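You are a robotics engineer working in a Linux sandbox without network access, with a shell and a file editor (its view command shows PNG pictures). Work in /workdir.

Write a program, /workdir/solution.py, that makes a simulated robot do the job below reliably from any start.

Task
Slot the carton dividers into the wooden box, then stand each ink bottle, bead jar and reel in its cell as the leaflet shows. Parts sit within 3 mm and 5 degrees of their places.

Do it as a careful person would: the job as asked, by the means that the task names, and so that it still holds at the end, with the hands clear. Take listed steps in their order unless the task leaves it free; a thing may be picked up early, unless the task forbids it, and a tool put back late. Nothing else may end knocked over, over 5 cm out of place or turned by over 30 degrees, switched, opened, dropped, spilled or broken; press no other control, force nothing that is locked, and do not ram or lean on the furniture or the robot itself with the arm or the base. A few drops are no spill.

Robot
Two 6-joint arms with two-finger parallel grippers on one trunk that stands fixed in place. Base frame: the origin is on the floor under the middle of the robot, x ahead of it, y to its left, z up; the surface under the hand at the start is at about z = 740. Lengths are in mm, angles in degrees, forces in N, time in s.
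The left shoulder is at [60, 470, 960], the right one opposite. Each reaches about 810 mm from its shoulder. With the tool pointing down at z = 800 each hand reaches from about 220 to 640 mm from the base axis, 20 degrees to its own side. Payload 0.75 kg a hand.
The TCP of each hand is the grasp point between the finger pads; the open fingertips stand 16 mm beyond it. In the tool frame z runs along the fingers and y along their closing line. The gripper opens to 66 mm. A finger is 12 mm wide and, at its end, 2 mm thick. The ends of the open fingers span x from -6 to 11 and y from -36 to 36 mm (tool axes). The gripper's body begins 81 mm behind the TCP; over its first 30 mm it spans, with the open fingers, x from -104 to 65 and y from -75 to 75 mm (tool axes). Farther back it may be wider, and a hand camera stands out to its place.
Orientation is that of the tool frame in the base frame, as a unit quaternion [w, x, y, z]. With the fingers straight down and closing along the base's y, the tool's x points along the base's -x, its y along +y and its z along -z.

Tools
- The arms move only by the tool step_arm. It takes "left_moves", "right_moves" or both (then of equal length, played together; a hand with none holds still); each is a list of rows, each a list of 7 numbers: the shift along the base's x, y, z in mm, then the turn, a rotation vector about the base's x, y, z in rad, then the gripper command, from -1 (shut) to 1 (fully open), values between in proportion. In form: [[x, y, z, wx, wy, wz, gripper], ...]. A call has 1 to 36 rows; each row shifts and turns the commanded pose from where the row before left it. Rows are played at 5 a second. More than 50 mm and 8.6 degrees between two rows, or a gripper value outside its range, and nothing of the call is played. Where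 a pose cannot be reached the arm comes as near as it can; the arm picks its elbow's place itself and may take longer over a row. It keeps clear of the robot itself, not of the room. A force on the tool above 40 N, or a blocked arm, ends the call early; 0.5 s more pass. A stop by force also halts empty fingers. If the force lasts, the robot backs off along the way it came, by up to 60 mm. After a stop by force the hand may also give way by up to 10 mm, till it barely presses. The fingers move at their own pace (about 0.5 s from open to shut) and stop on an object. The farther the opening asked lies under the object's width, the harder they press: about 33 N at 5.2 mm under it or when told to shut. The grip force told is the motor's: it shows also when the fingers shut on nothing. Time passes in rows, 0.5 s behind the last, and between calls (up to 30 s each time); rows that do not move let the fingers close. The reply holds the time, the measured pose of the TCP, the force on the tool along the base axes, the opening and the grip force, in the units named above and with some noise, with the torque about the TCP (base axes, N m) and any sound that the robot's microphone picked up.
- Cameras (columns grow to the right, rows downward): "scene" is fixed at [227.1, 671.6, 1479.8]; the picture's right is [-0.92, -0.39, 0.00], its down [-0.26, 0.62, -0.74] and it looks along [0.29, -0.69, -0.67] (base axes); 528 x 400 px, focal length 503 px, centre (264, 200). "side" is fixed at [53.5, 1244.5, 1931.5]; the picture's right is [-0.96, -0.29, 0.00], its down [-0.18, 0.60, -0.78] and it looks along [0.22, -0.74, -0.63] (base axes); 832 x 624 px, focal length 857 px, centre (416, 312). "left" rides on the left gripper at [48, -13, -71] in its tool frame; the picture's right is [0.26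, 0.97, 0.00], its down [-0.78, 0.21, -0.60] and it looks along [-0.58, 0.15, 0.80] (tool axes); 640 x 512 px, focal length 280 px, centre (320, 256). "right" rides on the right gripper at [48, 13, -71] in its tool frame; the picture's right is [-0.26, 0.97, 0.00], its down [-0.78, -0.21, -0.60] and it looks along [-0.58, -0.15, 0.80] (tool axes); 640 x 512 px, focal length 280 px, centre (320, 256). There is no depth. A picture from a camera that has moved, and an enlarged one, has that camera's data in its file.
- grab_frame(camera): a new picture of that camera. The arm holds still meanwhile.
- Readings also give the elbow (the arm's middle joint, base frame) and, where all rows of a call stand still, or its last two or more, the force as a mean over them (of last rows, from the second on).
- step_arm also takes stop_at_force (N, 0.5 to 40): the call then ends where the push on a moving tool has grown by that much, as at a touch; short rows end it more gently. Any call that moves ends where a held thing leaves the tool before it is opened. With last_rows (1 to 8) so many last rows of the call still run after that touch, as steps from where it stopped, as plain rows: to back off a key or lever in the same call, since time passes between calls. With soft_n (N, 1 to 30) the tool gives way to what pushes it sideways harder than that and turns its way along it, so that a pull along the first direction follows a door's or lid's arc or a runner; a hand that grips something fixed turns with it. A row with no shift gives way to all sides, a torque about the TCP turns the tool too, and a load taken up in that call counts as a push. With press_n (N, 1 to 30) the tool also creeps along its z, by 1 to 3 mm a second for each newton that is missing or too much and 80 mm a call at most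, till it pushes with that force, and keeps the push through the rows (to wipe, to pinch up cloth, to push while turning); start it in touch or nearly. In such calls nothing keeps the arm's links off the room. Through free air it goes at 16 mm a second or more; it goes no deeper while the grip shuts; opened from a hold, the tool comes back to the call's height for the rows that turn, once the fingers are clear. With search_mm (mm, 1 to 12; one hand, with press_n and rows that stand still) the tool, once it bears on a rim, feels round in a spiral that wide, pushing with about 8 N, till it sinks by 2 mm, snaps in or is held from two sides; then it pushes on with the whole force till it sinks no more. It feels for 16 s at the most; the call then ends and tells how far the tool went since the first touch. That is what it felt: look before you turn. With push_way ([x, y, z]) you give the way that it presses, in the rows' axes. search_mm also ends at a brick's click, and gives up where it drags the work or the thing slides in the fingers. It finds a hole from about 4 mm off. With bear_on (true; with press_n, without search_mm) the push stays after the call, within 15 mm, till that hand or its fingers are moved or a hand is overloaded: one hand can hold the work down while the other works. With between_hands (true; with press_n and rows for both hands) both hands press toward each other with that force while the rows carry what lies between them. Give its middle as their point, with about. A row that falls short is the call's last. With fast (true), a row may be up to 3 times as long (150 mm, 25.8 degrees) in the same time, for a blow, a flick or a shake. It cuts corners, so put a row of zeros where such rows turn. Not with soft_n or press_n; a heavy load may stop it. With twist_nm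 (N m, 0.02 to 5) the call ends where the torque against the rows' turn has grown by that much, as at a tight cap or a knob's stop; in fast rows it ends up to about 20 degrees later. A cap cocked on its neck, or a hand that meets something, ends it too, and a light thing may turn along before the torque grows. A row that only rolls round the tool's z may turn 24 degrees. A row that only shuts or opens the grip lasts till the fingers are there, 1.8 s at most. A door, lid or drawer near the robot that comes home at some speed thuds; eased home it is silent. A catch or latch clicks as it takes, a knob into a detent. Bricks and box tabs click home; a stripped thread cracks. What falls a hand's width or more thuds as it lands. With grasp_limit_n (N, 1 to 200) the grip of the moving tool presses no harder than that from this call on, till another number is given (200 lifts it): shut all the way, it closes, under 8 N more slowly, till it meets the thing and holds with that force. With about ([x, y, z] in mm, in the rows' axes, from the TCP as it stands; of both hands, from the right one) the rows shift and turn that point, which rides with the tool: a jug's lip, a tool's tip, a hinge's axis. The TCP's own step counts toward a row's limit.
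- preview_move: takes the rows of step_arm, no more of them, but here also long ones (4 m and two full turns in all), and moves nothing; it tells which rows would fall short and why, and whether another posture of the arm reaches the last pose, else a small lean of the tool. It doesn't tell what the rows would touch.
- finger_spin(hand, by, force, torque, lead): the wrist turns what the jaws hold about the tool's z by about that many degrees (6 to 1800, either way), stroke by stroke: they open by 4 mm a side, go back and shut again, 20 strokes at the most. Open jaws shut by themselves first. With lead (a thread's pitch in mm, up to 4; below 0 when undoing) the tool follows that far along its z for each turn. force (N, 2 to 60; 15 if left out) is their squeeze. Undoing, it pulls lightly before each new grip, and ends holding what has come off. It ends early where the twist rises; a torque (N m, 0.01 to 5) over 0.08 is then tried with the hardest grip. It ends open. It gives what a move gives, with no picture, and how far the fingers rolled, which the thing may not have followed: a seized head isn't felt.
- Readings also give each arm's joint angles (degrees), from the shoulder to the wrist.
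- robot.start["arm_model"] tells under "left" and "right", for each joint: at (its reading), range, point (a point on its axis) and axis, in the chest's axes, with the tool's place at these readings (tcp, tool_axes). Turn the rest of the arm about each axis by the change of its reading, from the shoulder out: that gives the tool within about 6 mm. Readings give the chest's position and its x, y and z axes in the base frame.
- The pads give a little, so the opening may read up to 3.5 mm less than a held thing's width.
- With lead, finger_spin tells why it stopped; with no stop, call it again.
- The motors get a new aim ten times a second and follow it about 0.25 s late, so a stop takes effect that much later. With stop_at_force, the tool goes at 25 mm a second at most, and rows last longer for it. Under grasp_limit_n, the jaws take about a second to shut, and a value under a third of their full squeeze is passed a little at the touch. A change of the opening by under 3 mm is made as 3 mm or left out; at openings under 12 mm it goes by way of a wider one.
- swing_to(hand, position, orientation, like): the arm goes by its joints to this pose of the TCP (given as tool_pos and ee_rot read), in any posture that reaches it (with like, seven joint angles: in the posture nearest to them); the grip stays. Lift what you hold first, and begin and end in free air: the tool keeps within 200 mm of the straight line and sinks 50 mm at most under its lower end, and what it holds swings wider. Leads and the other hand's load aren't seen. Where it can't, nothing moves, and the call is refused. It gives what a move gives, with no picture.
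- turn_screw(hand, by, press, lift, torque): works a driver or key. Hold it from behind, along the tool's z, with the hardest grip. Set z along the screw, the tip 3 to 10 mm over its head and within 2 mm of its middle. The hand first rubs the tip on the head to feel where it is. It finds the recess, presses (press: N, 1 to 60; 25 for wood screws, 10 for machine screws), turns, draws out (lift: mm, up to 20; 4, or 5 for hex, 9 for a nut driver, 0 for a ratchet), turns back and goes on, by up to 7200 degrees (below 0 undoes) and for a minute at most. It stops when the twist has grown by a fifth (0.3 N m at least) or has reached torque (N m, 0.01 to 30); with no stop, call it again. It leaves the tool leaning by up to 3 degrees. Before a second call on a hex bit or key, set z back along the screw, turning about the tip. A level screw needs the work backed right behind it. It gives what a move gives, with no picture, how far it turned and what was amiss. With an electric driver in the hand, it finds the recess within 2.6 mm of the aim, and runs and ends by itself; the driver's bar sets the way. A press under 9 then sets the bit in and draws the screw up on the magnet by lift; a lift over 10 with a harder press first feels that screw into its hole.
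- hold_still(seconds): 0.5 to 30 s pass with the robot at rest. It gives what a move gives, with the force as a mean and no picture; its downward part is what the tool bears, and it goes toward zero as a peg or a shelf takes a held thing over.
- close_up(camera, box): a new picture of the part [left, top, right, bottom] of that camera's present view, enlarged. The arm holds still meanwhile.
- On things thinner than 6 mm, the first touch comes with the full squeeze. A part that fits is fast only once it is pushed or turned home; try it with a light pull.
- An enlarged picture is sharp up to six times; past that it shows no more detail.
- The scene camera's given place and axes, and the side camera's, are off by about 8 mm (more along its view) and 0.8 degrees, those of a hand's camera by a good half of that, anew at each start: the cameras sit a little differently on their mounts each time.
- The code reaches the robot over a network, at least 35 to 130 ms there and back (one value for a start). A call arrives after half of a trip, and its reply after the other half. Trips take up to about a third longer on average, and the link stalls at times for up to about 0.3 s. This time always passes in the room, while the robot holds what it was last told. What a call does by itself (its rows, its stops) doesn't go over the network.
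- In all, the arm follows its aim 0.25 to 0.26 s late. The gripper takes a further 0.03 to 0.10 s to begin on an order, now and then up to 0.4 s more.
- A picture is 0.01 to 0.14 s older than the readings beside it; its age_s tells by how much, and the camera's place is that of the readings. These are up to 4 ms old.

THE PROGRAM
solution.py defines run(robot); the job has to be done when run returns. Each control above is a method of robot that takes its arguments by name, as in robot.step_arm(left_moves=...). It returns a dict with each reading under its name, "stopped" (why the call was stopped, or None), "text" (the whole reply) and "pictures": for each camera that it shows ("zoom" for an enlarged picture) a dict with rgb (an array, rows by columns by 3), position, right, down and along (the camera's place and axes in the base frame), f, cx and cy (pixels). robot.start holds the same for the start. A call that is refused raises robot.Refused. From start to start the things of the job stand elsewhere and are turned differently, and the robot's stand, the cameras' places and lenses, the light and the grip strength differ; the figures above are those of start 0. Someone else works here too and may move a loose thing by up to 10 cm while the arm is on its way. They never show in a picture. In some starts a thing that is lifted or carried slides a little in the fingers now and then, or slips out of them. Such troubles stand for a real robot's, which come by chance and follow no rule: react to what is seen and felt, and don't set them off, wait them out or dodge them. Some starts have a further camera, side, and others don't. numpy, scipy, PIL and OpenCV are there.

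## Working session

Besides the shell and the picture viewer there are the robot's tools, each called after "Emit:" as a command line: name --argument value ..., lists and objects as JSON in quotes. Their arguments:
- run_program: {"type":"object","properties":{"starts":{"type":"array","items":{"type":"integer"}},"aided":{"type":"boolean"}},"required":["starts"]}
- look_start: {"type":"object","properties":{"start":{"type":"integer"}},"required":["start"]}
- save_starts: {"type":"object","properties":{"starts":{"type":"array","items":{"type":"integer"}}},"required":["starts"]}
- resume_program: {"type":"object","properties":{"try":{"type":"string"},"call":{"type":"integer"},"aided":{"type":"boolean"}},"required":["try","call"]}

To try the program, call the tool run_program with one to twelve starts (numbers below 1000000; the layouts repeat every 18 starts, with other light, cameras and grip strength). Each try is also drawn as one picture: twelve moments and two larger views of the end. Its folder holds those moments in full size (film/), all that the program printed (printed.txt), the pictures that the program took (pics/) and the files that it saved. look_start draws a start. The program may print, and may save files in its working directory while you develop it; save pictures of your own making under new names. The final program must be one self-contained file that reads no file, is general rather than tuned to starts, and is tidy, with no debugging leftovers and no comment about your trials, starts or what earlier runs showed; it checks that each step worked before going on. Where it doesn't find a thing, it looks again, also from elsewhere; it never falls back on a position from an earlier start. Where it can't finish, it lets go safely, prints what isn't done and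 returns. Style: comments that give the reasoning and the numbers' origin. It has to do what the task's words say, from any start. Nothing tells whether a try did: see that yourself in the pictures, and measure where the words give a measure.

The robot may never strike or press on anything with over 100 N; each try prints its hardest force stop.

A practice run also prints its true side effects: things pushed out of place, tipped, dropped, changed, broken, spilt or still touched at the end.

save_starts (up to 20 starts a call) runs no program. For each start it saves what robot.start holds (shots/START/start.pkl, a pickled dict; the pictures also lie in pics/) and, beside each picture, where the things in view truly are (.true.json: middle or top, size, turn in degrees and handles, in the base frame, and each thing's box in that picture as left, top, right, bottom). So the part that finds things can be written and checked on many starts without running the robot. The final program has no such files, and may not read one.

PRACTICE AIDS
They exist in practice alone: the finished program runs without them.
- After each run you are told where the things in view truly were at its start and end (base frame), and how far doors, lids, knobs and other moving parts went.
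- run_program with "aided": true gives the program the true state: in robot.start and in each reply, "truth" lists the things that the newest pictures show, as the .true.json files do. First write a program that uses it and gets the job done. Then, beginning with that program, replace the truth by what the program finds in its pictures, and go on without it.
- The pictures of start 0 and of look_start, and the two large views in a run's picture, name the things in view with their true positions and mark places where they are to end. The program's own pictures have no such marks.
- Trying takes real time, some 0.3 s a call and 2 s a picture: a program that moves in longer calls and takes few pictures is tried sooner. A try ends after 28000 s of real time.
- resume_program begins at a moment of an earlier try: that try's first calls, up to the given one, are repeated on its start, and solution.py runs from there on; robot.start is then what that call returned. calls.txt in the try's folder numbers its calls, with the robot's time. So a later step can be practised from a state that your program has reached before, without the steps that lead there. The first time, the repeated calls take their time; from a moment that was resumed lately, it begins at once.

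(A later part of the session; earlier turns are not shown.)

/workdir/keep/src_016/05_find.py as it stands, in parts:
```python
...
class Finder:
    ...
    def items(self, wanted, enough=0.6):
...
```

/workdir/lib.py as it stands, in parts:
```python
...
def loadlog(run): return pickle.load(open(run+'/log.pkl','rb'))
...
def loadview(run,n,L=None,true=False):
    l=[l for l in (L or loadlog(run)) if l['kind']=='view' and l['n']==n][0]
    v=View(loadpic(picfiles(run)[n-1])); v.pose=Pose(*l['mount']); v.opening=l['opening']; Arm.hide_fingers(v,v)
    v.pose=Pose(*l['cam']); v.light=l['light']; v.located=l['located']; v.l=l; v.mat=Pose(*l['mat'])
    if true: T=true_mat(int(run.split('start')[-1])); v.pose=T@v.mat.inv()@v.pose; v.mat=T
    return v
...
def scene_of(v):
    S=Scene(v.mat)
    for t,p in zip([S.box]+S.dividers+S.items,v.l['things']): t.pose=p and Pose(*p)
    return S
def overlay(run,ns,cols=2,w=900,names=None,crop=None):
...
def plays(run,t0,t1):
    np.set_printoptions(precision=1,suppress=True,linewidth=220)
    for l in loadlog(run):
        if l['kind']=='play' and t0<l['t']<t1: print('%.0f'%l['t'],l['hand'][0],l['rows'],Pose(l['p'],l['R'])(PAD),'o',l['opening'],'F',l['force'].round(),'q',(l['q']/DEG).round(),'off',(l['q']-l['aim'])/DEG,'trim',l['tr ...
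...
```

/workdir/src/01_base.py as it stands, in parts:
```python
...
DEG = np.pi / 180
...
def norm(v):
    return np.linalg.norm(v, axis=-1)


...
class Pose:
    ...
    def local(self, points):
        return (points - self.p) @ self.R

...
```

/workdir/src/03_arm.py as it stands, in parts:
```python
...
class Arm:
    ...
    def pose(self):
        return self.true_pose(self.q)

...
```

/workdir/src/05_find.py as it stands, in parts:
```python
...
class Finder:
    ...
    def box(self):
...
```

```bash
cd /workdir && cat src/04_things.py
```

```text
# ---------------------------------------------------------------- the things (sizes as measured in close-ups)

PITCH = 45.0                        # of the cells
FLOOR, RIM = 5.0, 27.0              # heights in the box, over the mat
BOX_OUTER, BOX_INNER = np.array([72.5, 95.0]), np.array([66.5, 89.0])
CARD, CARD_HEIGHT = 2.0, 22.0
IN_CELL = 8.0                       # as far as an item can be from the middle of its cell


def block_distance(points, middles, halves):
    d = np.abs(points[..., None, :] - middles) - halves
    return (norm(np.maximum(d, 0)) + np.minimum(d.max(-1), 0)).min(-1)


class Thing:
    """Something rigid, made of blocks. Its pose is None while nobody knows where it is."""

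    def __init__(self, name, middles, halves):
        self.name, self.colour, self.pose, self.last_pose = name, name, None, None
        self.home = None            # a part's place in the box's frame; for the box, where it was found
        self.middles, self.halves = np.array(middles, float), np.array(halves, float)
        self.hull = corners((self.middles - self.halves).min(0), (self.middles + self.halves).max(0))
        self.middle = self.hull.mean(0)
        self.size = norm(self.hull[0] - self.middle)

    @property
    def centre(self):
        return self.pose(self.middle)

    @property
    def stands(self):
        return self.pose.R[2, 2] > 0.9

    def lose(self):
        self.pose, self.last_pose = None, self.pose

    def distance(self, points):
        return block_distance(self.pose.local(points), self.middles, self.halves)

    def hides(self, eye, points):
        a = self.pose.local(points)[:, None]
        way = self.pose.local(eye) - a + 1e-9
        near, far = (self.middles - self.halves - 0.5 - a) / way, (self.middles + self.halves + 0.5 - a) / way
        return (np.minimum(near, far).max(-1).clip(0) < np.maximum(near, far).min(-1).clip(None, 1)).any(1)


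class Box(Thing):
    """Origin on the mat under its middle, x away from the red wall."""

    def __init__(self):
        (x, y), (wide, long) = (BOX_OUTER + BOX_INNER) / 2, BOX_OUTER
        super().__init__("box", [(0, 0, FLOOR / 2), (x, 0, RIM / 2), (-x, 0, RIM / 2), (0, y, RIM / 2), (0, -y, RIM / 2)],
                         [(wide, long, FLOOR / 2)] + [(3, long, RIM / 2)] * 2 + [(wide, 3, RIM / 2)] * 2)
        self.edges = along_lines([line for x, y in (BOX_OUTER, BOX_INNER) for s in (-1, 1)
                                  for line in (((s * x, -y, RIM), (s * x, y, RIM)), ((-x, s * y, RIM), (x, s * y, RIM)))], 4)

    def outline(self, eye):
        return *self.edges, np.ones(len(self.edges[0]), bool)


class Rack(Thing):
    """The small blocks between which a divider stands at first."""

    def __init__(self, pose):
        super().__init__("rack", [(-35, 0, 4), (35, 0, 4)], [(6.5, 8, 4)] * 2)
        self.pose = pose


class Gripper(Thing):
    """A shut hand, as something that the other hand has to keep clear of."""

    def __init__(self):
        blocks = np.r_[BODY, [[(-13, -16, -14), (14, 16, 15.4)], [(-24, -29, -62), (22, 29, -14)]]]
        super().__init__("hand", blocks.mean(1), np.ptp(blocks, axis=1) / 2)


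class Divider(Thing):
    """Origin in the middle of its lower edge, x along it, z up."""

    PLAY = np.array([1.5, 0.4, 1.5, 0.01, 0.03, 0.006])     # how it may sit otherwise in the fingers than thought

    def __init__(self, name, half, slots):
        super().__init__(name, [(0, 0, CARD_HEIGHT / 2)], [(half, CARD / 2, CARD_HEIGHT / 2)])
        self.half, self.slots = half, np.array(slots)
        self.skin = along_lines([((-half, 0, z), (half, 0, z)) for z in (0, CARD_HEIGHT)], 6)[0]
        lengthwise = [((-half, y, z), (half, y, z)) for y in (-1, 1) for z in (0, CARD_HEIGHT)]
        ends = [((x, y, 1), (x, y, CARD_HEIGHT - 1)) for x in (-half, half) for y in (-1, 1)]
        self.edges = [np.concatenate(part) for part in zip(along_lines(lengthwise, 4), along_lines(ends, 2))]

    def outline(self, eye, fine=True):
        """The edges of those faces that the eye sees."""
        points, ways = self.edges
        toward, out = eye - points, np.sign(points - self.middle)
        faces = toward * out > 0
        return points, ways, faces[:, 1] | np.where(ways[:, 0] > 0.5, faces[:, 2], faces[:, 0])


class Item(Thing):
    """A bottle, jar or reel. Origin in the middle of its foot, z up its axis."""

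    PLAY = np.array([1.2, 0.5, 1.2, 0.012, 0.02, 0.012])
    # Drums as radius, bottom, top, and the rounding of their lower and upper edge (0: no edge to be seen).
    DRUMS = {"bottle": [(16.0, 0, 36.4, 1.6, 4.5), (10.3, 36.4, 58, 0, 1.9)],
             "jar": [(17.0, 0, 47, 2.1, 2.1)],
             "reel": [(16.0, 0, 4, 1, 0), (15.0, 4, 48, 0, 0), (16.0, 48, 52, 0, 1.1)]}

    def __init__(self, colour, kind):
        self.kind, self.drums = kind, self.DRUMS[kind]
        self.radius, self.height = self.drums[0][0], self.drums[-1][2]
        super().__init__(f"{colour} {kind}", [(0, 0, self.height / 2)], [(self.radius, self.radius, self.height / 2)])
        self.colour = colour
        self.hull = self.skin = np.concatenate([ring(12) * r + Z * z for r, low, high, _, _ in self.drums for z in (low, high)])

    def distance(self, points):
        p = self.pose.local(points)
        d = np.array([np.stack([norm(p[..., :2]) - r, np.abs(p[..., 2] - (low + high) / 2) - (high - low) / 2], -1)
                      for r, low, high, _, _ in self.drums])
        return (norm(np.maximum(d, 0)) + np.minimum(d.max(-1), 0)).min(0)

    def hides(self, eye, points):
        way = unit(eye - points)
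        nearest = ((self.centre - points) * way).sum(1)
        steps = np.clip(nearest[:, None] + np.arange(-24, 25, 4), 0, norm(eye - points)[:, None])
        return self.distance(points[:, None] + steps[..., None] * way[:, None]).min(1) < 1

    def outline(self, eye, fine=True):
        """Where the lines of sight graze the drums' sides and rounded edges."""
        n = 32 if fine else 16
        off_axis, toward = np.hypot(eye[0], eye[1]), rot_z(np.arctan2(eye[1], eye[0]))
        out, parts = ring(n) @ toward.T, []
        for r, low, high, below, above in self.drums:
            for z, rounding, up in ((low, below, -1), (high, above, 1)):
                if rounding:
                    core = out * (r - rounding) + Z * (z - up * rounding)
                    outward, upward = ((eye - core) * out).sum(1), (eye[2] - core[:, 2]) * up
                    slope = np.arctan2((rounding - outward) * np.sign(upward), np.abs(upward))[:, None]
                    ends = np.pi / 2 if z in (0, self.height) else 0.6     # a shoulder goes on into the neck
                    parts.append((core + rounding * (out * np.cos(slope) + Z * up * np.sin(slope)),
                                  out @ rot_z(np.pi / 2).T, (slope[:, 0] > 0) & (slope[:, 0] < ends)))
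            heights = np.arange(low + (8 if low else 3), high - 3, 100 / n)
            for side in (-1, 1):
                graze = toward @ rot_z(side * np.arccos(min(r / (off_axis + 1e-9), 1)))[:, 0]
                parts.append((graze * r + np.outer(heights, Z), np.outer(heights > 0, Z), (heights > 0) & (off_axis > 1.5 * r)))
        points, ways, facing = [np.concatenate(part) for part in zip(*parts)]
        if self.kind == "bottle":
            # Where cap and body overlap, the one edge is hidden and the other has the same colour on both sides.
            sight = (eye - points) / (eye[2] - points[:, 2:] + 1e-9)
            for r, low, high, _, above in self.drums:
                for z in ((low + high) / 2, high - above):
                    facing &= norm((points + sight * (z - points[:, 2:]))[:, :2]) > r - 0.4
        return points, ways, facing


def ring(n):
    a = np.arange(n) * 2 * np.pi / n
    return np.stack([np.cos(a), np.sin(a), np.zeros(n)], 1)


def outline_at(thing, pose, view, *options):
    points, ways, facing = thing.outline(pose.local(view.pose.p), *options)
    return pose(points), ways @ pose.R.T, facing


# The leaflet's view from above: the far row first, each row from the left as seen from the red wall.
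LEAFLET = [("bottle", ("red", "yellow", "green", "blue")),
           ("jar", ("pink", "teal", "purple", "orange")),
           ("reel", ("white", "brown", "grey", "black"))]


class Scene:
    """All that is on the table, as far as it is known."""

    def __init__(self, mat):
        self.mat, self.box, self.gripper = mat, Box(), Gripper()
        self.dividers, self.items, self.racks = [], [], []
        for x in (0.5, -0.5):
            self.dividers.append(Divider("long divider", 91.5, (-PITCH, 0, PITCH)))
            self.dividers[-1].home = Pose([x * PITCH, 0, FLOOR], rot_z(-np.pi / 2))
        for y in (-1, 0, 1):
            self.dividers.append(Divider("short divider", 69.0, (-PITCH / 2, PITCH / 2)))
            self.dividers[-1].home = Pose([0, y * PITCH, FLOOR])
        for row, (kind, colours) in enumerate(LEAFLET):
            for column, colour in enumerate(colours):
                self.items.append(Item(colour, kind))
                self.items[-1].home = Pose([(1 - row) * PITCH, (1.5 - column) * PITCH, FLOOR])
        self.parts = self.dividers + self.items

    def things(self, *but):
        return [t for t in [self.box, self.gripper] + self.parts if t.pose is not None and t not in but]

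    def lost(self):
        return [t for t in [self.box] + self.parts if t.pose is None]

    @contextmanager
    def supposing(self, poses):
        """For planning: these things have these poses meanwhile."""
        before = {thing: thing.pose for thing in poses}
        for thing in poses:
            thing.pose = poses[thing]
        try:
            yield
        finally:
            for thing in poses:
                thing.pose = before[thing]

    def in_box(self, points):
        return self.box.pose is not None and (np.abs(self.box.pose.local(points)[..., :2]) < BOX_INNER).all(-1)

    def move_box(self, pose):
        """The box is loose, and what is in it goes along."""
        before = self.box.pose = self.box.pose or self.box.last_pose
        for part in self.parts:
            if self.error(part) < IN_CELL:
                part.pose = pose @ before.inv() @ part.pose
        self.box.pose = pose

    def error(self, part):
        """How far a part is from its place, in mm; infinite if it leans by more than 3 degrees."""
        if part.pose is None or self.box.pose is None:
            return np.inf
        seen = (self.box.pose @ part.home).inv() @ part.pose
        aligned = min(seen.R[2, 2], abs(seen.R[0, 0]) if isinstance(part, Divider) else 1)
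        return norm(seen.p) if aligned > np.cos(3 * DEG) else np.inf

    def off_mat(self, points):
        return (np.abs(self.mat.local(points)[..., :2]) - MAT_HALF).max(-1)

    def off_clutter(self, points):
        """How near each point comes to the leaflet or the rags."""
        x, y, z = np.moveaxis(self.mat.local(points), -1, 0)
        return np.minimum(np.maximum(EASEL[0] + 0.4 * z - x, np.abs(y) - EASEL[1]),
                          np.max([RAGS[0] - x, x - RAGS[1], RAGS[2] - np.abs(y), z - 55], 0))

    def ground(self, points):
        return np.where(self.off_mat(points) < 0, MAT_Z, TABLE_Z) + FLOOR * self.in_box(points)

    def in_sight(self, *but):
        def test(view, points):
            free, middle = np.ones(len(points), bool), points.mean(0)
            way, size = unit(view.pose.p - middle), norm(points - middle).max()
            for thing in self.things(*but):
                if norm(np.cross(thing.centre - middle, way)) < thing.size + size:
                    free &= ~thing.hides(view.pose.p, points)
            return free
        return test

    def distance(self, points, *but, most=30.0):
        """How near each point comes to a thing."""
        d = np.full(len(points), most)
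        for thing in self.things(*but) + self.racks:
            near = norm(points - thing.centre) < thing.size + most
            if near.any():
                d[near] = np.minimum(d[near], thing.distance(points[near]))
        return d

    def over_ground(self, points):
        """How near each point comes to the table or the mat."""
        beside, over = self.off_mat(points), points[..., 2] - MAT_Z
        return np.minimum(np.hypot(beside.clip(0), over.clip(0)) + np.maximum(beside, over).clip(None, 0),
                          points[..., 2] - TABLE_Z)
```

```bash
cd /workdir && sed -n 1,80p lib.py
```

```text
import sys,glob; sys.path.insert(0,'/workdir')
from dev import *
for _f in sorted(glob.glob('/workdir/src/[0-9]*.py')): exec(compile(open(_f).read(),_f,'exec'))
OFF={0:0,1:50,2:100,3:0,4:0,5:-50,6:0,7:0,8:0,9:0,10:100,11:-50,12:0,13:100,14:50,15:0,16:-100,17:0}
def true_mat(s): return Pose([544.7,-15.25+OFF[s%18],749.])
def draw(view,pts,col=(0,255,0),im=None,k=2):
    if im is None: im=cv2.resize(view.rgb,None,fx=k,fy=k,interpolation=cv2.INTER_CUBIC)
    for u in view.px(pts):
        if np.abs(u).max()<1e4: cv2.circle(im,tuple(np.round(((u+.5)*k-.5)*16).astype(int).tolist()),12,col,-1,cv2.LINE_AA,4)
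    return im
def vrect(v,*a): return rect(v.rgb,v.pose.p,v.pose.R,v.f,*(v.centre+.5),*a)
def loadlog(run): return pickle.load(open(run+'/log.pkl','rb'))
def picfiles(run): return [f for f in sorted(glob.glob(f'{run}/pics/*.png'),key=lambda f:int(f.split('/')[-1].split('_')[0])) if '/000_' not in f]
def loadview(run,n,L=None,true=False):
    l=[l for l in (L or loadlog(run)) if l['kind']=='view' and l['n']==n][0]
    v=View(loadpic(picfiles(run)[n-1])); v.pose=Pose(*l['mount']); v.opening=l['opening']; Arm.hide_fingers(v,v)
    v.pose=Pose(*l['cam']); v.light=l['light']; v.located=l['located']; v.l=l; v.mat=Pose(*l['mat'])
    if true: T=true_mat(int(run.split('start')[-1])); v.pose=T@v.mat.inv()@v.pose; v.mat=T
    return v
def last(s): return sorted(glob.glob(f'runs/*_start{s}'))[-1]
def truth0(s):
    T={}
    for f in glob.glob(f'shots/{s%18}/pics/*.true.json')+glob.glob(f'shots/{s%18}/*.true.json'):
        j=json.load(open(f)); j=j if isinstance(j,list) else j['things']
        for t in j:
            if 'divider' not in t['name']: T[t['name'].split()[0]]=t
    B={17:(323,-245,766),1:(345,-257,766),2:(398.7,-204.4,775),3:(377,-373,766),11:(337.5,-307.4,766),13:(348,-185,756),14:(352,-298,756),16:(285,-391,766),4:(440,-237,775),6:(461,-353,775)}
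    if s%18 in B: c=B[s%18]; T['black']=dict(centre=np.array(c,float),tilt=90*(c[2]==756),yaw=90)
    return T
def allviews(run,true=True,zoom=False):
    L=loadlog(run); return [loadview(run,l['n'],L,true) for l in L if l['kind']=='view' and (zoom or not l.get('zoom'))]
def true_scene(s):
    S=Scene(true_mat(s)); T=truth0(s)
    for it in S.items:
        if it.colour in T:
            t=T[it.colour]; R=np.eye(3) if t['tilt']<30 else rot_z(t['yaw']*DEG+np.pi/2)@rot_y(np.pi/2)
            if R[2,2]<.5 and R[:,2]@((t['centre']-S.mat.p)*[1,1,0])<0: R=rot_z(np.pi)@R
            it.pose=Pose(t['centre']-R@it.middle,R)
    return S
SURV=[17,19,20,21,22,24,29,31,32,34]
class FakeRobot:
    Refused=KeyError
    def __init__(s,n): s.start=pickle.load(open(f'shots/{n%18}/start.pkl','rb'))
def full_scene(s):
    S=true_scene(s); S.box.pose=Pose([525,-15+OFF[s%18],749])
    for d,x in zip(S.dividers,(565,605,445,485,525)): d.pose=Pose([x,245+OFF[s%18],749],rot_z(-np.pi/2)); S.racks.append(Rack(d.pose))
    return S,Hands(FakeRobot(s),S).arms
def scene_of(v):
    S=Scene(v.mat)
    for t,p in zip([S.box]+S.dividers+S.items,v.l['things']): t.pose=p and Pose(*p)
    return S
def overlay(run,ns,cols=2,w=900,names=None,crop=None):
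    from mont import mont
    L=loadlog(run); ims=[]
    for n in ns:
        v=loadview(run,n,L); S=scene_of(v); im=None
        for t in S.things():
            if names is None or any(k in t.name for k in names):
                p,_,f=outline_at(t,t.pose,v); f=f&S.in_sight(t)(v,p)&v.shows(v.px(p)); im=draw(v,p[f],im=im,k=3)
        if im is None: im=draw(v,np.zeros((0,3)),k=3)
        if crop: im=np.ascontiguousarray(im[crop[1]*3:crop[3]*3,crop[0]*3:crop[2]*3])
        cv2.putText(im,'%d %s %s'%(n,v.l['hand'],v.l.get('by')),(5,40),0,1.3,(255,255,0),2); ims.append(im)
    mont('pics/m.png',ims,cols,w)
def plays(run,t0,t1):
    np.set_printoptions(precision=1,suppress=True,linewidth=220)
    for l in loadlog(run):
        if l['kind']=='play' and t0<l['t']<t1: print('%.0f'%l['t'],l['hand'][0],l['rows'],Pose(l['p'],l['R'])(PAD),'o',l['opening'],'F',l['force'].round(),'q',(l['q']/DEG).round(),'off',(l['q']-l['aim'])/DEG,'trim',l['trim'][:3]/DEG)
def job_at(run,n):
    """The job as it stood at view n, with arms re-learnt from the log."""
    L=loadlog(run); v=loadview(run,n,L); S=scene_of(v); s=int(run.split('start')[-1]); J=Job(FakeRobot(s),S)
    for l in L:
        if l['kind']=='view' and l['n']<=n:
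            if not S.racks and all(l['things'][1:6]): S.racks=[Rack(Pose(*p)) for p in l['things'][1:6]]; S.box.home=Pose(*l['things'][0])
            if l.get('by')=='grid':
                a=J.arms[l['hand']=='right']; a.mount=Pose(*l['mount']); a.q=l['q']; a.learn(Pose(*l['cam']),Arm.TRUST*20)
    return J
```

```bash
cd /workdir && ./py - <<'E'
from lib import *
plays('runs/024_start209',686,702)
print()
plays('runs/023_start172',693,701)
for run,ns,i in (('runs/024_start209',(204,206,210,212),0),('runs/023_start172',(195,197),5)):
    L=loadlog(run)
    for n in ns:
        S=scene_of(loadview(run,n,L)); it=S.items[i]; print(n,it.name,S.box.pose.local(it.pose.p)-it.home.p)
overlay('runs/024_start209',[203,204,205,206],2,700,['red','box'])
E
cp pics/m.png pics/m1.png
./py - <<'E'
from lib import *
overlay('runs/024_start194',[125,126,127,128,129,130],3,520,['red'])
L=loadlog('runs/024_start194')
for n in range(125,134):
    S=scene_of(loadview('runs/024_start194',n,L)); it=S.items[0]; print(n,it.pose and it.pose.p)
E
```

```text
688 r 7 [558.3  11.7 828.2] o 19.3 F [-6. -3.  1.] q [ 41.  58.  48.  16.  40. -37.] off [ 0.2  0.3  1.7  0.1 -0.1 -0.3] trim [ 0.3 -0.9  1.8]
689 r 1 [560.6  11.3 830.2] o 19.3 F [-2. -0. -3.] q [ 40.  58.  47.  16.  40. -37.] off [ 0.1  1.9  1.9  0.4  0.1 -0.8] trim [ 0.3 -0.6  1.7]
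690 r 1 [562.7  12.3 833.6] o 19.3 F [-1.  0. -4.] q [ 40.  58.  47.  16.  39. -37.] off [ 0.2  2.2  1.8 -0.1 -0.1 -0.7] trim [ 0.2 -0.1  1.6]
691 r 5 [565.2  13.4 819.1] o 19.3 F [3. 1. 3.] q [ 41.  59.  48.  17.  36. -38.] off [-0.3  0.1  1.1  0.   0.1 -0.1] trim [0.2 0.1 1.5]
694 r 8 [567.   12.9 885.4] o 19.3 F [-0.  1. -6.] q [ 40.  54.  45.  13.  43. -33.] off [ 0.4  1.9  2.7 -0.  -0.8 -0.7] trim [0.2 0.1 1.5]
695 r 1 [564.4  12.7 887. ] o 19.3 F [12.  9. -2.] q [ 41.  53.  46.  14.  43. -33.] off [-0.3  2.1  1.4  0.  -0.8 -0. ] trim [0.2 0.  1.7]
697 r 7 [562.6  12.3 842.8] o 19.3 F [1. 1. 2.] q [ 41.  56.  49.  16.  38. -37.] off [-0.2 -0.   1.6 -0.5 -0.6  0.4] trim [0.1 0.1 1.5]
698 r 1 [561.   12.7 838.2] o 19.3 F [-5. -4.  2.] q [ 41.  56.  49.  17.  38. -37.] off [ 0.1  0.1  2.  -0.2 -0.8 -0.3] trim [ 0.1 -0.3  1.5]
700 r 6 [560.7  14.3 809.5] o 19.3 F [-10.  -7.   2.] q [ 41.  60.  47.  18.  37. -38.] off [ 0.4  0.6  1.5 -0.2  0.  -0.1] trim [ 0.1 -0.4  1.5]

695 r 7 [501.7 129.3 834.1] o 32.2 F [-3. -3.  2.] q [50. 67. 29.  4. 38. -6.] off [ 0.4 -0.2  2.4 -0.1 -0.9  0.3] trim [ 0.2 -0.   0.7]
696 r 1 [500.1 127.4 826. ] o 32.2 F [-7. -8.  1.] q [50. 69. 27.  4. 40. -7.] off [ 0.1  0.4  1.8  0.3 -0.4  0. ] trim [ 0.2 -0.4  1.1]
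698 r 4 [506.2 131.2 828.5] o 32.2 F [ -9. -11.   2.] q [50. 71. 23.  3. 41. -6.] off [-0.3  1.1  0.2  0.2  0.8 -0.5] trim [ 0.2 -0.3  1. ]
700 r 7 [504.  129.3 869.3] o 32.2 F [ 2.  1. -4.] q [50. 70. 17.  3. 48. -6.] off [ 0.1  3.1  0.1  0.4  0.7 -0.6] trim [ 0.2 -0.3  1. ]
204 red bottle [-3.8 -1.2 23.7]
206 red bottle [ 4.2  1.2 14.5]
210 red bottle [ 1.5  0.3 38. ]
212 red bottle [-0.8  1.8  5.1]
195 teal jar [ 0.9  0.7 35.3]
197 teal jar [ 6.1  3.5 32.9]
125 [316.74  -5.28 750.76]
126 [315.  -5. 740.]
127 None
128 None
129 [313.41   9.67 740.  ]
130 None
131 None
132 [238.   -31.12 740.  ]
133 [238.16 -30.87 740.02]
```

View /workdir/pics/m1.png

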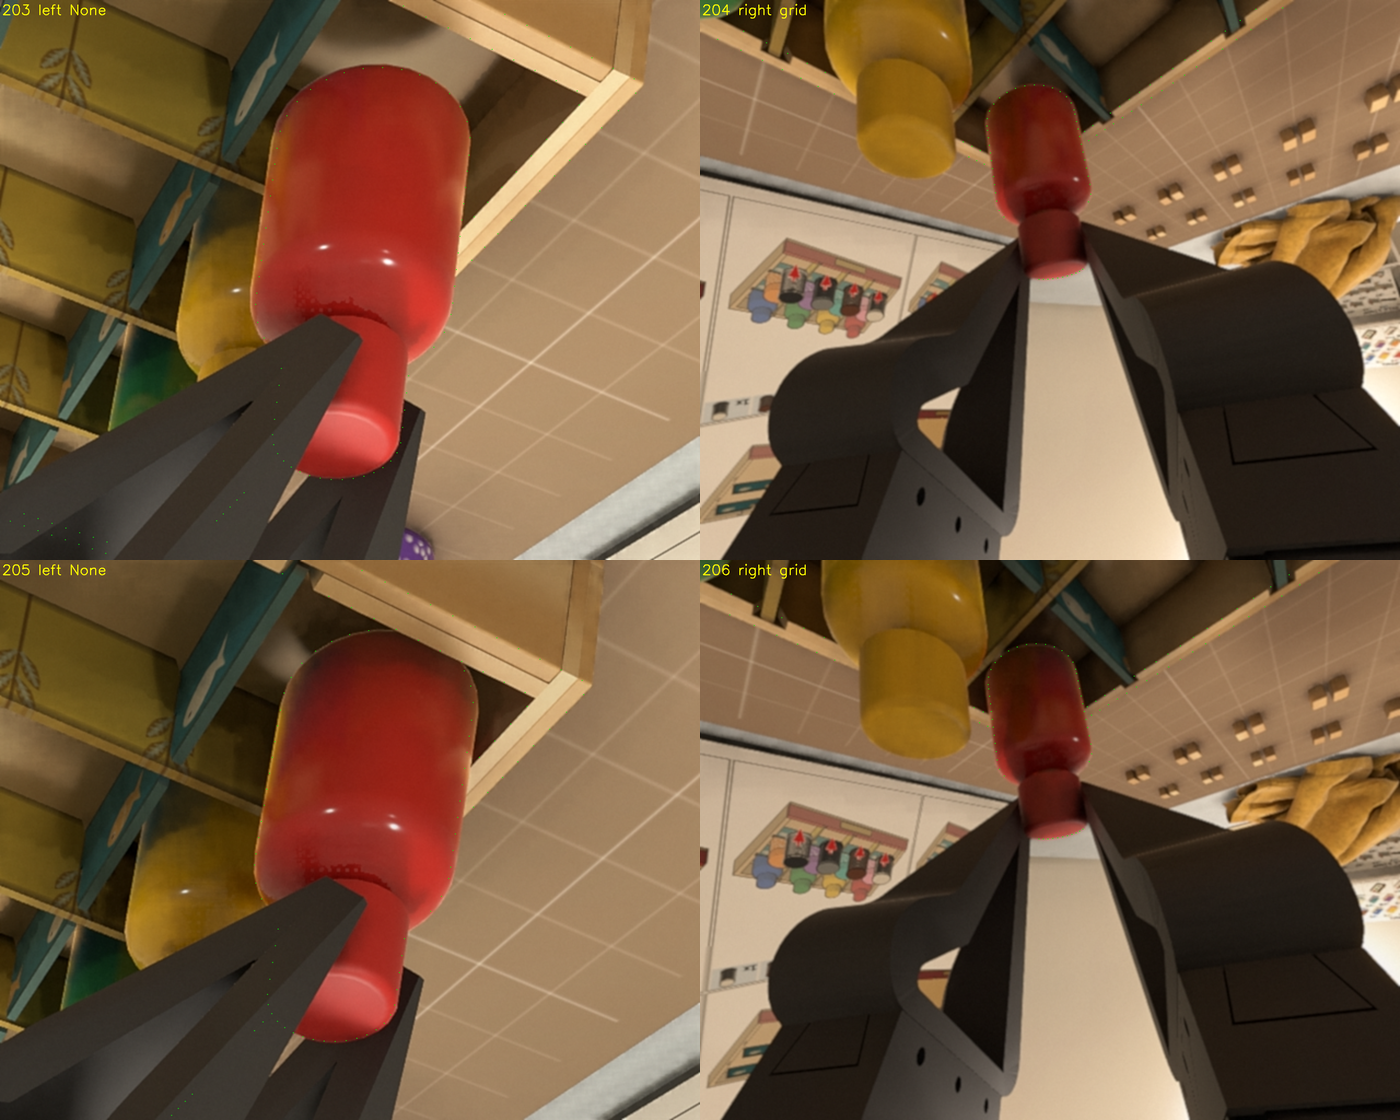

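View /workdir/pics/m.png

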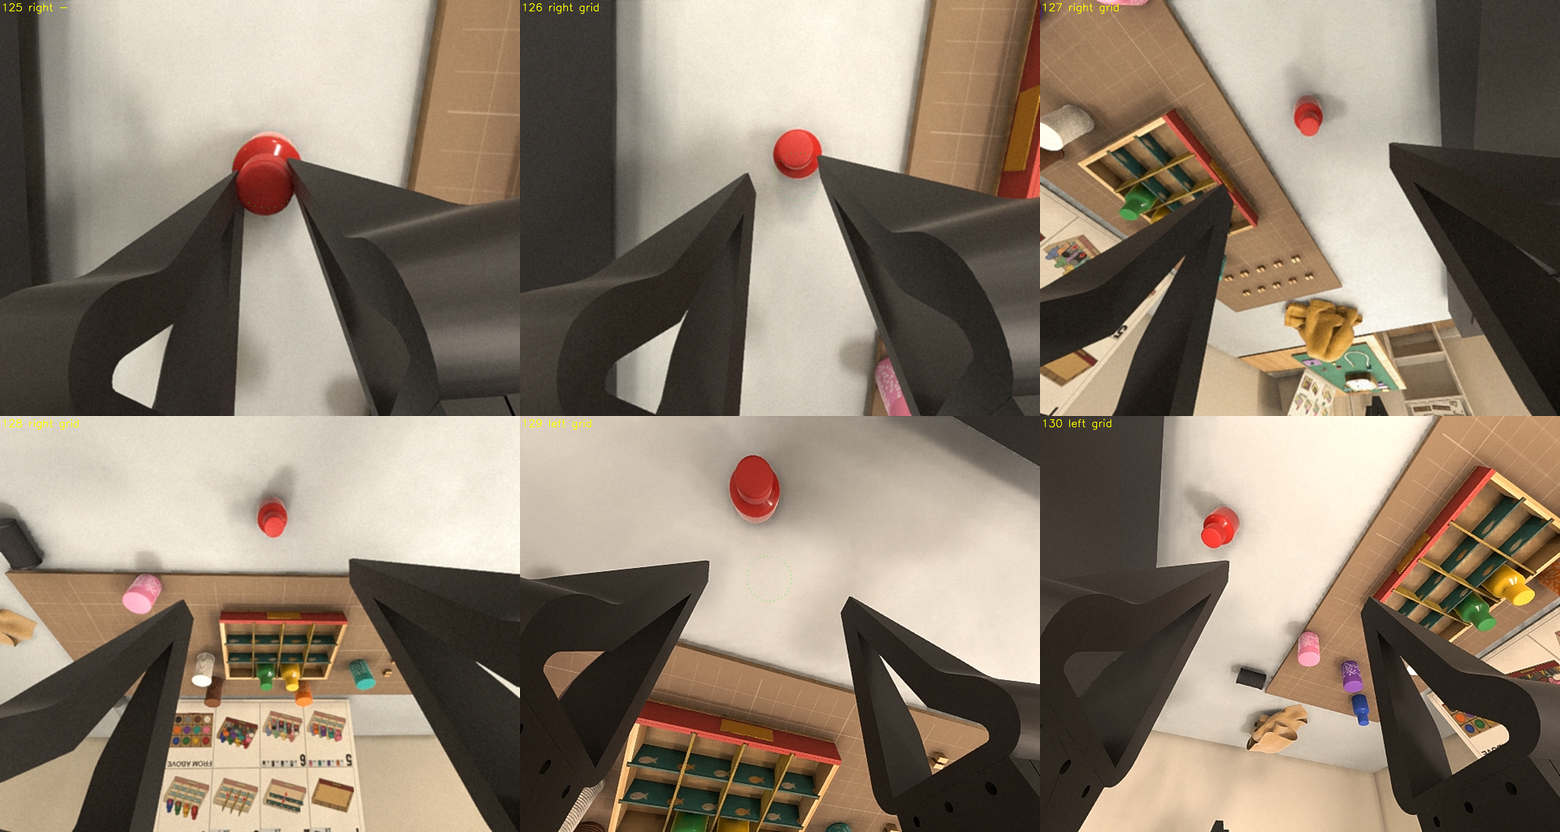

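```bash
cd /workdir && ./py - <<'E'
from lib import *
np.set_printoptions(precision=1,suppress=True,linewidth=200)
L=loadlog('runs/024_start194')
for l in L:
    if l['kind']=='view' and 120<l['n']<134: print(l['n'],l['hand'],l.get('by'),l.get('moved',np.zeros(6))*[1,1,1,57.3,57.3,57.3],l['q']/DEG,l['cam'][0])
plays('runs/024_start194',434,449)
# all big moves in practised phase
for run in sorted(glob.glob('runs/02[234]*')):
    for l in loadlog(run):
        if l['kind']=='view' and l['n']>18 and 'moved' in l and norm(l['moved'][:3])>6: print(run,l['n'],l['hand'],l.get('by'),l['moved']*[1,1,1,57.3,57.3,57.3],l['cam'][0])
E
cat src/02_view.py
```

```text
121 right grid [ 0.3  0.  -1.2 -0.3  0.2 -0. ] [  29.4   49.2   55.2   -7.3   60.  -153.5] [ 631.5 -195.3  920.2]
122 right grid [-0.3  0.2  0.2 -0.  -0.   0.1] [  29.9   51.4   57.6   -7.3   55.4 -153.3] [ 627.8 -190.1  886.8]
123 right grid [-0.4  1.7  1.4  0.  -0.3  0.1] [ 59.4  28.5  82.5   5.6  54.2 158. ] [325.9  16.  973. ]
124 right grid [-0.2  0.8  0.8 -0.1  0.   0.1] [ 51.9  27.   91.   31.7  47.5 111. ] [324.1  -9.  970.4]
125 right - [0. 0. 0. 0. 0. 0.] [ 51.8  36.1  93.5  38.8  38.9 101.2] [325.5  -8.1 886. ]
126 right grid [-0.4  0.1 -0.4 -0.1  0.1  0. ] [ 52.   31.2  93.2  35.8  42.8 105.4] [321.7  -8.2 926.7]
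127 right grid [ 0.6 -0.5  0.9  0.3  0.1 -0. ] [ 61.2  28.1  67.8  -1.   80.2 -12.9] [ 288.3  -79.1 1029.9]
128 right grid [-0.2  0.3  0.8  0.3 -0.2 -0. ] [65.7 32.6 60.4 -5.3 84.5 56.3] [ 238.3  -10.3 1029.6]
129 left grid [-1.   0.4 -0.1 -0.  -0.1 -0. ] [-54.   48.8  56.  -19.2  83.9 -57.9] [299.   -3.5 939. ]
130 left grid [-0.4  0.3 -0.7  0.1  0.2 -0. ] [-59.8  28.3  70.   -3.   76.2  19.3] [ 288.3   83.  1026.7]
131 left grid [-0.6  0.1 -0.2 -0.  -0.   0.1] [-63.9  30.6  66.1   1.2  78.7 -49.3] [ 237.    16.8 1027.1]
132 left grid [-0.5  0.1  0.  -0.  -0.1 -0. ] [-63.4  49.5  54.5 -19.6  83.6 -61.7] [220.6 -43.5 939.1]
133 left - [0. 0. 0. 0. 0. 0.] [-63.2  53.3  55.8 -19.9  78.  -60.1] [223.5 -46.  895.2]
435 r 4 [315.6  -5.8 888.4] o 19.4 F [ 5.  8. -2.] q [ 59.  29.  83.   6.  54. 158.] off [-0.5  1.6  0.3  0.3  0.2 -0.9] trim [-0.1  0.6 -0.1]
439 r 5 [317.3 -11.  883.6] o 19.4 F [ 4.  6. -3.] q [ 52.  27.  91.  32.  48. 111.] off [-0.   1.8  0.1 -0.5  0.4  0.3] trim [-0.2  0.3  0.1]
442 r 10 [317.7 -10.1 800.1] o 19.4 F [1. 1. 1.] q [ 52.  36.  94.  39.  39. 101.] off [-0.3  0.3  0.3 -0.3 -0.1  0.1] trim [-0.2  0.2  0.1]
443 r 4 [317.1  -9.3 793.8] o 19.4 F [-4. -6.  4.] q [ 52.  37.  93.  39.  38. 100.] off [-0.5 -0.3  1.2 -0.2  0.1 -0. ] trim [-0.2  0.1  0.2]
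446 r 4 [316.2  -8.8 792.6] o 27.4 F [ 3.  4. -3.] q [ 52.  37.  94.  40.  38. 100.] off [-0.2  1.2  0.6  0.2 -0.1 -0.2] trim [-0.2  0.1  0.2]
448 r 7 [314.3  -9.6 841.2] o 27.4 F [-1.  1. -4.] q [ 52.  31.  93.  36.  43. 105.] off [ 0.   1.4  1.8  0.6 -0.4 -1.2] trim [-0.2  0.1  0.2]
# ---------------------------------------------------------------- pictures

def blur(image, sigma):
    return cv2.GaussianBlur(image, (0, 0), sigma)


def sample(image, uv):
    """The image's values at any array of pixel places."""
    flat = np.clip(uv, -1e4, 1e4).astype(np.float32).reshape(-1, 2)
    padded = np.zeros(((len(flat) // 1024 + 1) * 1024, 2), np.float32)
    padded[:len(flat)] = flat
    out = cv2.remap(image, padded.reshape(-1, 1024, 2), None, cv2.INTER_LINEAR, borderMode=cv2.BORDER_REPLICATE)
    return out.reshape((-1,) + image.shape[2:])[:len(flat)].reshape(uv.shape[:-1] + image.shape[2:])


class View:
    """A picture and its camera. Colours are kept as logarithms: light and colour cast then only add."""

    def __init__(self, picture):
        u, _, vt = np.linalg.svd(np.stack([picture[k] for k in ("right", "down", "along")], 1))
        self.told = Pose(picture["position"], u @ vt)
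        self.pose = self.told
        self.f = float(picture["f"])
        self.centre = np.array([picture["cx"], picture["cy"]]) - 0.5
        self.rgb = np.asarray(picture["rgb"])
        self.log = np.log(self.rgb.astype(np.float32) + 8)      # the 8 calms the grain in the dark
        self.smooth = blur(self.log, 0.8)
        self.hidden = np.zeros(self.rgb.shape[:2], np.uint8)    # what the hand's own fingers cover
        self.light = np.zeros(3)
        self.located = False

    def px(self, points):
        p = self.pose.local(points)
        return p[..., :2] / np.maximum(p[..., 2:], 1e-2) * self.f + self.centre

    def ray(self, uv):
        return unit(np.concatenate([(uv - self.centre) / self.f, np.ones_like(uv[..., :1])], -1) @ self.pose.R.T)

    def at_height(self, uv, z):
        d = self.ray(np.asarray(uv, float))
        return self.pose.p + d * (z - self.pose.p[2]) / np.minimum(d[..., 2:], -1e-3)

    def inside(self, uv, margin=3):
        size = np.array(self.hidden.shape[::-1])
        return np.all((uv > margin) & (uv < size - 1 - margin), axis=-1)

    def shows(self, uv):
        return self.inside(uv) & (sample(self.hidden, uv) == 0)

    def paint(self, mask, points):
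        """Fill in what the hull of these points covers in the picture."""
        points = points[self.pose.local(points)[:, 2] > 5]
        if len(points) > 2:
            cv2.fillConvexPoly(mask, cv2.convexHull(np.round(self.px(points)).astype(np.int32)), 255)
        return mask


def corners(low, high):
    return np.array(list(itertools.product(*zip(low, high))), float)


def along_lines(lines, step):
    """Points about a step apart on straight pieces (a, b), and the direction at each."""
    points, ways = [], []
    for a, b in lines:
        a, b = np.array(a, float), np.array(b, float)
        n = max(1, round(norm(b - a) / step))
        points.append(a + np.outer((np.arange(n) + 0.5) / n, b - a))
        ways.append(np.tile(unit(b - a), (n, 1)))
    return np.concatenate(points), np.concatenate(ways)


def image_normals(view, points, ways):
    uv = view.px(points)
    tangent = unit(view.px(points + 0.1 * ways) - uv)
    return uv, np.stack([tangent[..., 1], -tangent[..., 0]], -1)


def edge_offsets(view, uv, normal, reach):
    """How many pixels along each normal the best colour step lies, and how strong it is."""
    offsets = np.arange(-reach - 1.5, reach + 1.6, 0.5)
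    beside = np.stack([-normal[:, 1], normal[:, 0]], -1)[:, None, None] * np.array([-1.5, 0, 1.5])[:, None]
    places = uv[:, None, None] + offsets[:, None, None] * normal[:, None, None] + beside
    line = np.exp(sample(view.log, places)).mean(2)
    # Dividing by the wider surroundings' level counts dark and bright edges alike without shifting them.
    step = norm((line[:, 4:] + line[:, 3:-1] - line[:, 1:-3] - line[:, :-4]) / (2 * line.mean(1, keepdims=True) + 20))
    offsets = offsets[2:-2]
    peak = (step[:, 1:-1] >= step[:, :-2]) & (step[:, 1:-1] >= step[:, 2:])
    merit = peak * np.sqrt(step[:, 1:-1]) * np.exp(-0.7 * (offsets[1:-1] / reach) ** 2)
    i, rows = merit.argmax(1) + 1, np.arange(len(uv))
    a, b, c = step[rows, i - 1], step[rows, i], step[rows, i + 1]
    fine = np.clip(0.25 * (a - c) / np.minimum(a - 2 * b + c, -1e-9), -0.3, 0.3)
    return offsets[i] + fine, b * (merit.max(1) > 0)


class Fit:
    """Result of fit_edges: the numbers, their spread, and how many outline points lie on an edge."""

    def __init__(self, x, info, slopes, on_edge):
        self.x, self.info, self.hits, self.shown = x, info, on_edge.sum(), len(on_edge)
        self.spread = np.sqrt(np.diag(np.linalg.inv(info)))
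        self.share = self.hits / max(self.shown, 1)
        # The share among those points that pin down the worst-supported direction, such as a divider's two ends.
        slack = 10 * np.eye(len(x))
        self.weakest = eigvalsh((slopes.T * on_edge) @ slopes + slack, slopes.T @ slopes + slack)[0]


def fit_edges(outline, spread, views, reaches=(6, 3, 2), in_sight=None):
    """Find the numbers x (expected: zero, give or take spread) that lay an outline on the pictures' edges.

    outline(x, view) gives points, their directions, and which of them face the camera;
    in_sight(view, points) tells which points no other thing hides.
    """
    spread = np.asarray(spread, float)
    x, eye = np.zeros(len(spread)), np.eye(len(spread))
    fit = Fit(x, np.diag(spread ** -2), eye[:0], x[:0])
    unblocked = [in_sight(view, outline(x, view)[0]) if in_sight else True for view in views]
    for reach in reaches:
        slopes, misses, weights = [], [], []
        for view, free in zip(views, unblocked):
            points, ways, facing = outline(x, view)
            uv, normal = image_normals(view, points, ways)
            use = facing & free & view.shows(uv)
            if use.sum() < 3:
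                continue
            uv, normal = uv[use], normal[use]
            miss, strength = edge_offsets(view, uv, normal, reach)
            moved = [view.px(outline(x + 0.01 * spread * e, view)[0][use]) for e in eye]
            slopes.append(np.stack([((m - uv) * normal).sum(1) / 0.01 for m in moved], 1))
            misses.append(miss)
            weights.append(np.clip((strength - 0.04) / 0.08, 0, 1))     # grain alone makes steps of 0.04
        if not slopes:
            return fit
        J, miss, weight = np.concatenate(slopes), np.concatenate(misses), np.concatenate(weights)
        d = np.zeros(len(x))
        for scale in np.geomspace(reach, max(0.7, reach / 4), 7):
            w = weight / (1 + ((J @ d - miss) / scale) ** 2) ** 2
            H = (J.T * w) @ J + eye
            d = np.linalg.solve(H, (J.T * w) @ miss - x / spread)
        x = x + d * spread
        fit = Fit(x, H / np.outer(spread, spread), J, weight * (np.abs(J @ d - miss) < 1.0))
    return fit


# ---------------------------------------------------------------- the mat

MAT_COLOUR = np.log(np.array([145.0, 110.0, 85.0]) + 8)     # the light that all colours here refer to
TABLE_TINT = np.array([0.05, 0, -0.05])                     # in that light, the table is a slightly warm white

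# The grid in pieces of one pitch: their middles from the mat's middle, and the direction across each.
_pieces = np.array([(x, y + 10, 0, 1, 0, 0) for x in range(-120, 121, 20) for y in range(-360, 360, 20)]
                   + [(x + 10, y, 0, 0, 1, 0) for x in range(-140, 140, 20) for y in range(-360, 361, 20)], float)
GRID_AT, GRID_ACROSS = _pieces[:, :3], _pieces[:, 3:]


def mat_coloured(log):
    """Which colours, with the camera's cast taken out, are about as brown as the mat."""
    red, yellow = log[..., 0] - log[..., 1], log[..., 1] - log[..., 2]
    return (red > 0.16) & (red < 0.48) & (yellow > 0.06) & (yellow < 0.45)


def find_mat(view):
    """The mat's pose, to 2 cm or so, from a fixed camera: the rectangle that is brown within, not around."""
    cell = 5.0
    xs, ys = np.arange(100, 1000, cell), np.arange(-800, 800, cell)
    uv = view.px(np.stack([*np.meshgrid(xs, ys, indexing="ij"), np.full((len(xs), len(ys)), MAT_Z)], -1))
    log, seen = sample(blur(view.log, 1), uv), view.inside(uv)
    bright = seen & (log.mean(-1) > np.median(log[seen].mean(-1)))
    log = log - np.median(log[bright], 0) + TABLE_TINT      # the brighter half is mostly table, and tells the cast
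    pale = bright & (log[..., 0] - log[..., 2] < 0.3)
    vote = ((mat_coloured(log) & seen) * 1.0 - pale).astype(np.float32)
    best = []
    for yaw in np.arange(-30, 31, 1.5) * DEG:
        around = np.stack([*np.meshgrid(np.arange(-70, 71), np.arange(-90, 91), indexing="ij")], -1) * cell
        out = (np.abs(around @ rot_z(yaw)[:2, :2]) - MAT_HALF).max(-1)
        kernel = ((out < 0) * 2.0 - (out < 40)) * (out > -60)
        score = cv2.filter2D(vote, -1, kernel.astype(np.float32), borderType=cv2.BORDER_CONSTANT)
        i, j = np.unravel_index(score.argmax(), score.shape)
        best.append((score[i, j] / np.abs(kernel).sum(), xs[i], ys[j], yaw))
    _, x, y, yaw = max(best)
    return Pose([x, y, MAT_Z], rot_z(yaw))


class GridFit:
    """Moves a view's camera until the mat's grid lies on the pale lines in the picture."""

    def __init__(self, view, mat, cover):
        self.view, self.mat = view, mat
        self.at, self.across = mat(GRID_AT), GRID_ACROSS @ mat.R.T
        smooth, grey, uv = blur(view.log, 1.5), view.log.mean(2), view.px(self.at)
        # Cameras differ in their cast, so the mat's colour is taken from the brownish places where it should be.
        colours = sample(smooth, uv)
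        brownish = view.inside(uv) & (sample(cover, uv) == 0) & (colours[:, 0] - colours[:, 2] > 0.22)
        self.light = np.median(np.r_[colours[brownish], [MAT_COLOUR]], 0) - MAT_COLOUR
        level = smooth.mean(2)
        slope = np.hypot(cv2.Sobel(level, cv2.CV_32F, 1, 0), cv2.Sobel(level, cv2.CV_32F, 0, 1)) / 8
        bare = mat_coloured(smooth - self.light) & (slope < 0.035) & (cover == 0)    # real edges are steeper than the lines
        self.bare = cv2.erode(bare.astype(np.uint8), np.ones((5, 5))).astype(np.float32)
        self.ridge = np.clip(blur(grey, 0.8) - blur(grey, 2.5), -0.12, 0.12) * self.bare
        self.smooth, self.pieces = smooth, 0

    def profiles(self, half, step):
        """For each piece in sight: its brightness from side to side, and how a camera nudge shifts it."""
        view, along = self.view, np.cross(Z, self.across)
        uv, normal = image_normals(view, self.at, along)
        scale = np.abs(((view.px(self.at + self.across) - uv) * normal).sum(1))     # pixels per mm
        use = np.flatnonzero(view.inside(uv, 5) & (scale > 0.45) & (sample(self.bare, uv) > 0.5))
        offsets = np.arange(-half, half + 1e-6, step)
        places = view.px(self.at[use, None, None] + offsets[:, None, None] * self.across[use, None, None]
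                         + np.linspace(-9, 9, 19)[:, None] * along[use, None, None])
        sight, n = self.at[use] - view.pose.p, self.across[use].copy()
        n[:, 2] = -(sight * n).sum(1) / sight[:, 2]
        return use, offsets, sample(self.ridge, places).mean(2), np.c_[n, np.cross(sight, n)], scale[use]

    def search(self, mm, rad):
        """Try many heights and turns; under the right ones all lines are off by the same part of a pitch."""
        rng = np.random.default_rng(0)
        for shrink in (1, 0.35):
            use, offsets, profile, J, _ = self.profiles(GRID / 2, 0.25)
            phase = np.clip(profile.max(1), 0, 0.012) ** 2 * np.exp(2j * np.pi * offsets[profile.argmax(1)] / GRID)
            spread = np.array([0, 0, mm, rad, rad, rad]) * shrink
            tries = rng.normal(size=(2000, 6)) * spread
            for jitter in (0.3, 0.12, 0.05, 0.02):
                sums = np.exp(2j * np.pi / GRID * (tries @ J.T)) @ (phase[:, None] * GRID_ACROSS[use, :2])
                order = np.argsort(-np.abs(sums).sum(1))
                best, shift = tries[order[0]].copy(), -np.angle(sums[order[0]]) * GRID / (2 * np.pi)
                tries = np.repeat(tries[order[:15]], 30, 0) + rng.normal(size=(450, 6)) * spread * jitter
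            best[:2] = self.mat.R[:2, :2] @ shift
            self.view.pose = self.view.pose.nudged(best)

    def count_lines(self, expected, mm):
        """The grid repeats: shift by whole pitches, so that the bold lines and the mat's rim fit too."""
        use, _, profile, _, scale = self.profiles(1.0, 0.25)
        power = np.log(np.maximum(profile.max(1), 0.002) / np.minimum(scale, 2.0))
        for axis in (0, 1):
            mine = (GRID_ACROSS[use, axis] > 0) & (profile.max(1) > 0.003)
            if mine.sum() < 5:
                continue
            line, bold = np.round(GRID_AT[use[mine], axis] / GRID), power[mine] - np.median(power[mine])
            way, steps = self.mat.R[:, axis], np.arange(-5, 6)
            off = (self.view.pose.p - expected) @ way
            score = [np.clip(bold[(line + k) % 5 == 0] - 0.3, -0.5, 0.5).sum() * 2 - 0.5 * ((off + k * GRID) / mm) ** 2
                     + self.rim_fits(axis, k * GRID) for k in steps]
            self.view.pose = self.view.pose.shifted(way * GRID * steps[np.argmax(score)])

    def rim_fits(self, axis, shift):
        """At how many places along the mat's two rims it is brown just within and not just outside."""
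        along = np.outer(np.arange(-MAT_HALF[1 - axis], MAT_HALF[1 - axis], 10), (Y, X)[axis])
        across = np.outer([1, -1], MAT_HALF[axis] + np.array([-6, 14])) - shift
        uv = self.view.px(self.mat(along + across[:, :, None, None] * (X, Y)[axis]))
        brown = mat_coloured(sample(self.smooth, uv) - self.light)
        return (self.view.shows(uv).all(1) & brown[:, 0] & ~brown[:, 1]).sum()

    def refine(self):
        """Least squares on the lines' middles. Gives the information matrix, or None if the fit is poor."""
        start, prior = self.view.pose, np.diag([1 / 5.0] * 3 + [1 / 0.02] * 3) ** 2
        for half in (3.5, 1.5, 1.5):
            use, offsets, profile, J, scale = self.profiles(half, 0.125)
            top = profile.argmax(1)
            clear = (top > 0) & (top < len(offsets) - 1) & (profile.max(1) > 0.004)
            if clear.sum() < 12:
                return None
            crest = np.clip(profile - 0.6 * profile.max(1, keepdims=True), 0, None)[clear]
            A, miss = (J * scale[:, None])[clear], -(crest @ offsets) / crest.sum(1) * scale[clear]
            d = np.zeros(6)
            for px in (3, 1.5, 0.8, 0.5, 0.4, 0.4):
                w = 1 / (1 + ((A @ d - miss) / px) ** 2) ** 2 / 0.25 ** 2
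                H = (A.T * w) @ A
                d = np.linalg.solve(H + prior, (A.T * w) @ miss + prior @ start.minus(self.view.pose))
            self.view.pose = self.view.pose.nudged(d)
        good = use[clear][np.abs(A @ d - miss) < 0.5]
        found, in_sight = GRID_ACROSS[good, :2].sum(0), GRID_ACROSS[use, :2].sum(0)
        if len(good) < 0.65 * clear.sum() or np.any(found < np.maximum(4, 0.3 * in_sight)):
            return None
        self.pieces = len(good)
        self.view.light = np.median(sample(self.smooth, self.view.px(self.at[good] + 5 * self.across[good])), 0) - MAT_COLOUR
        return H


def locate_view(view, mat, cover, mm, rad):
    """Correct a view's pose, which is good to about mm and rad. Gives the fit's information, or None."""
    def plausible(times):
        """A few pieces of the grid may fit by chance, so they only count where they are about as expected."""
        moved = view.pose.minus(expected)
        return norm(moved[:3]) < min(times, grid.pieces / 18) * mm and norm(moved[3:]) < 5 * rad
    grid, expected = GridFit(view, mat, cover), view.pose
    if mm < 4:
        info = grid.refine()
        if info is not None and plausible(2.3):
            return info
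        view.pose = expected
    grid.search(mm, rad)
    if grid.refine() is not None:
        grid.count_lines(expected.p, 1.5 * mm)
        info = grid.refine()
        if info is not None and plausible(5):
            return info
    view.pose = expected
    return None
```

```bash
cd /workdir && ./py - <<'E'
from lib import *
overlay('runs/024_start194',[122,123,124,125,126],3,520,['red'],crop=(240,120,420,290))
E
```

```text
(no output)
```

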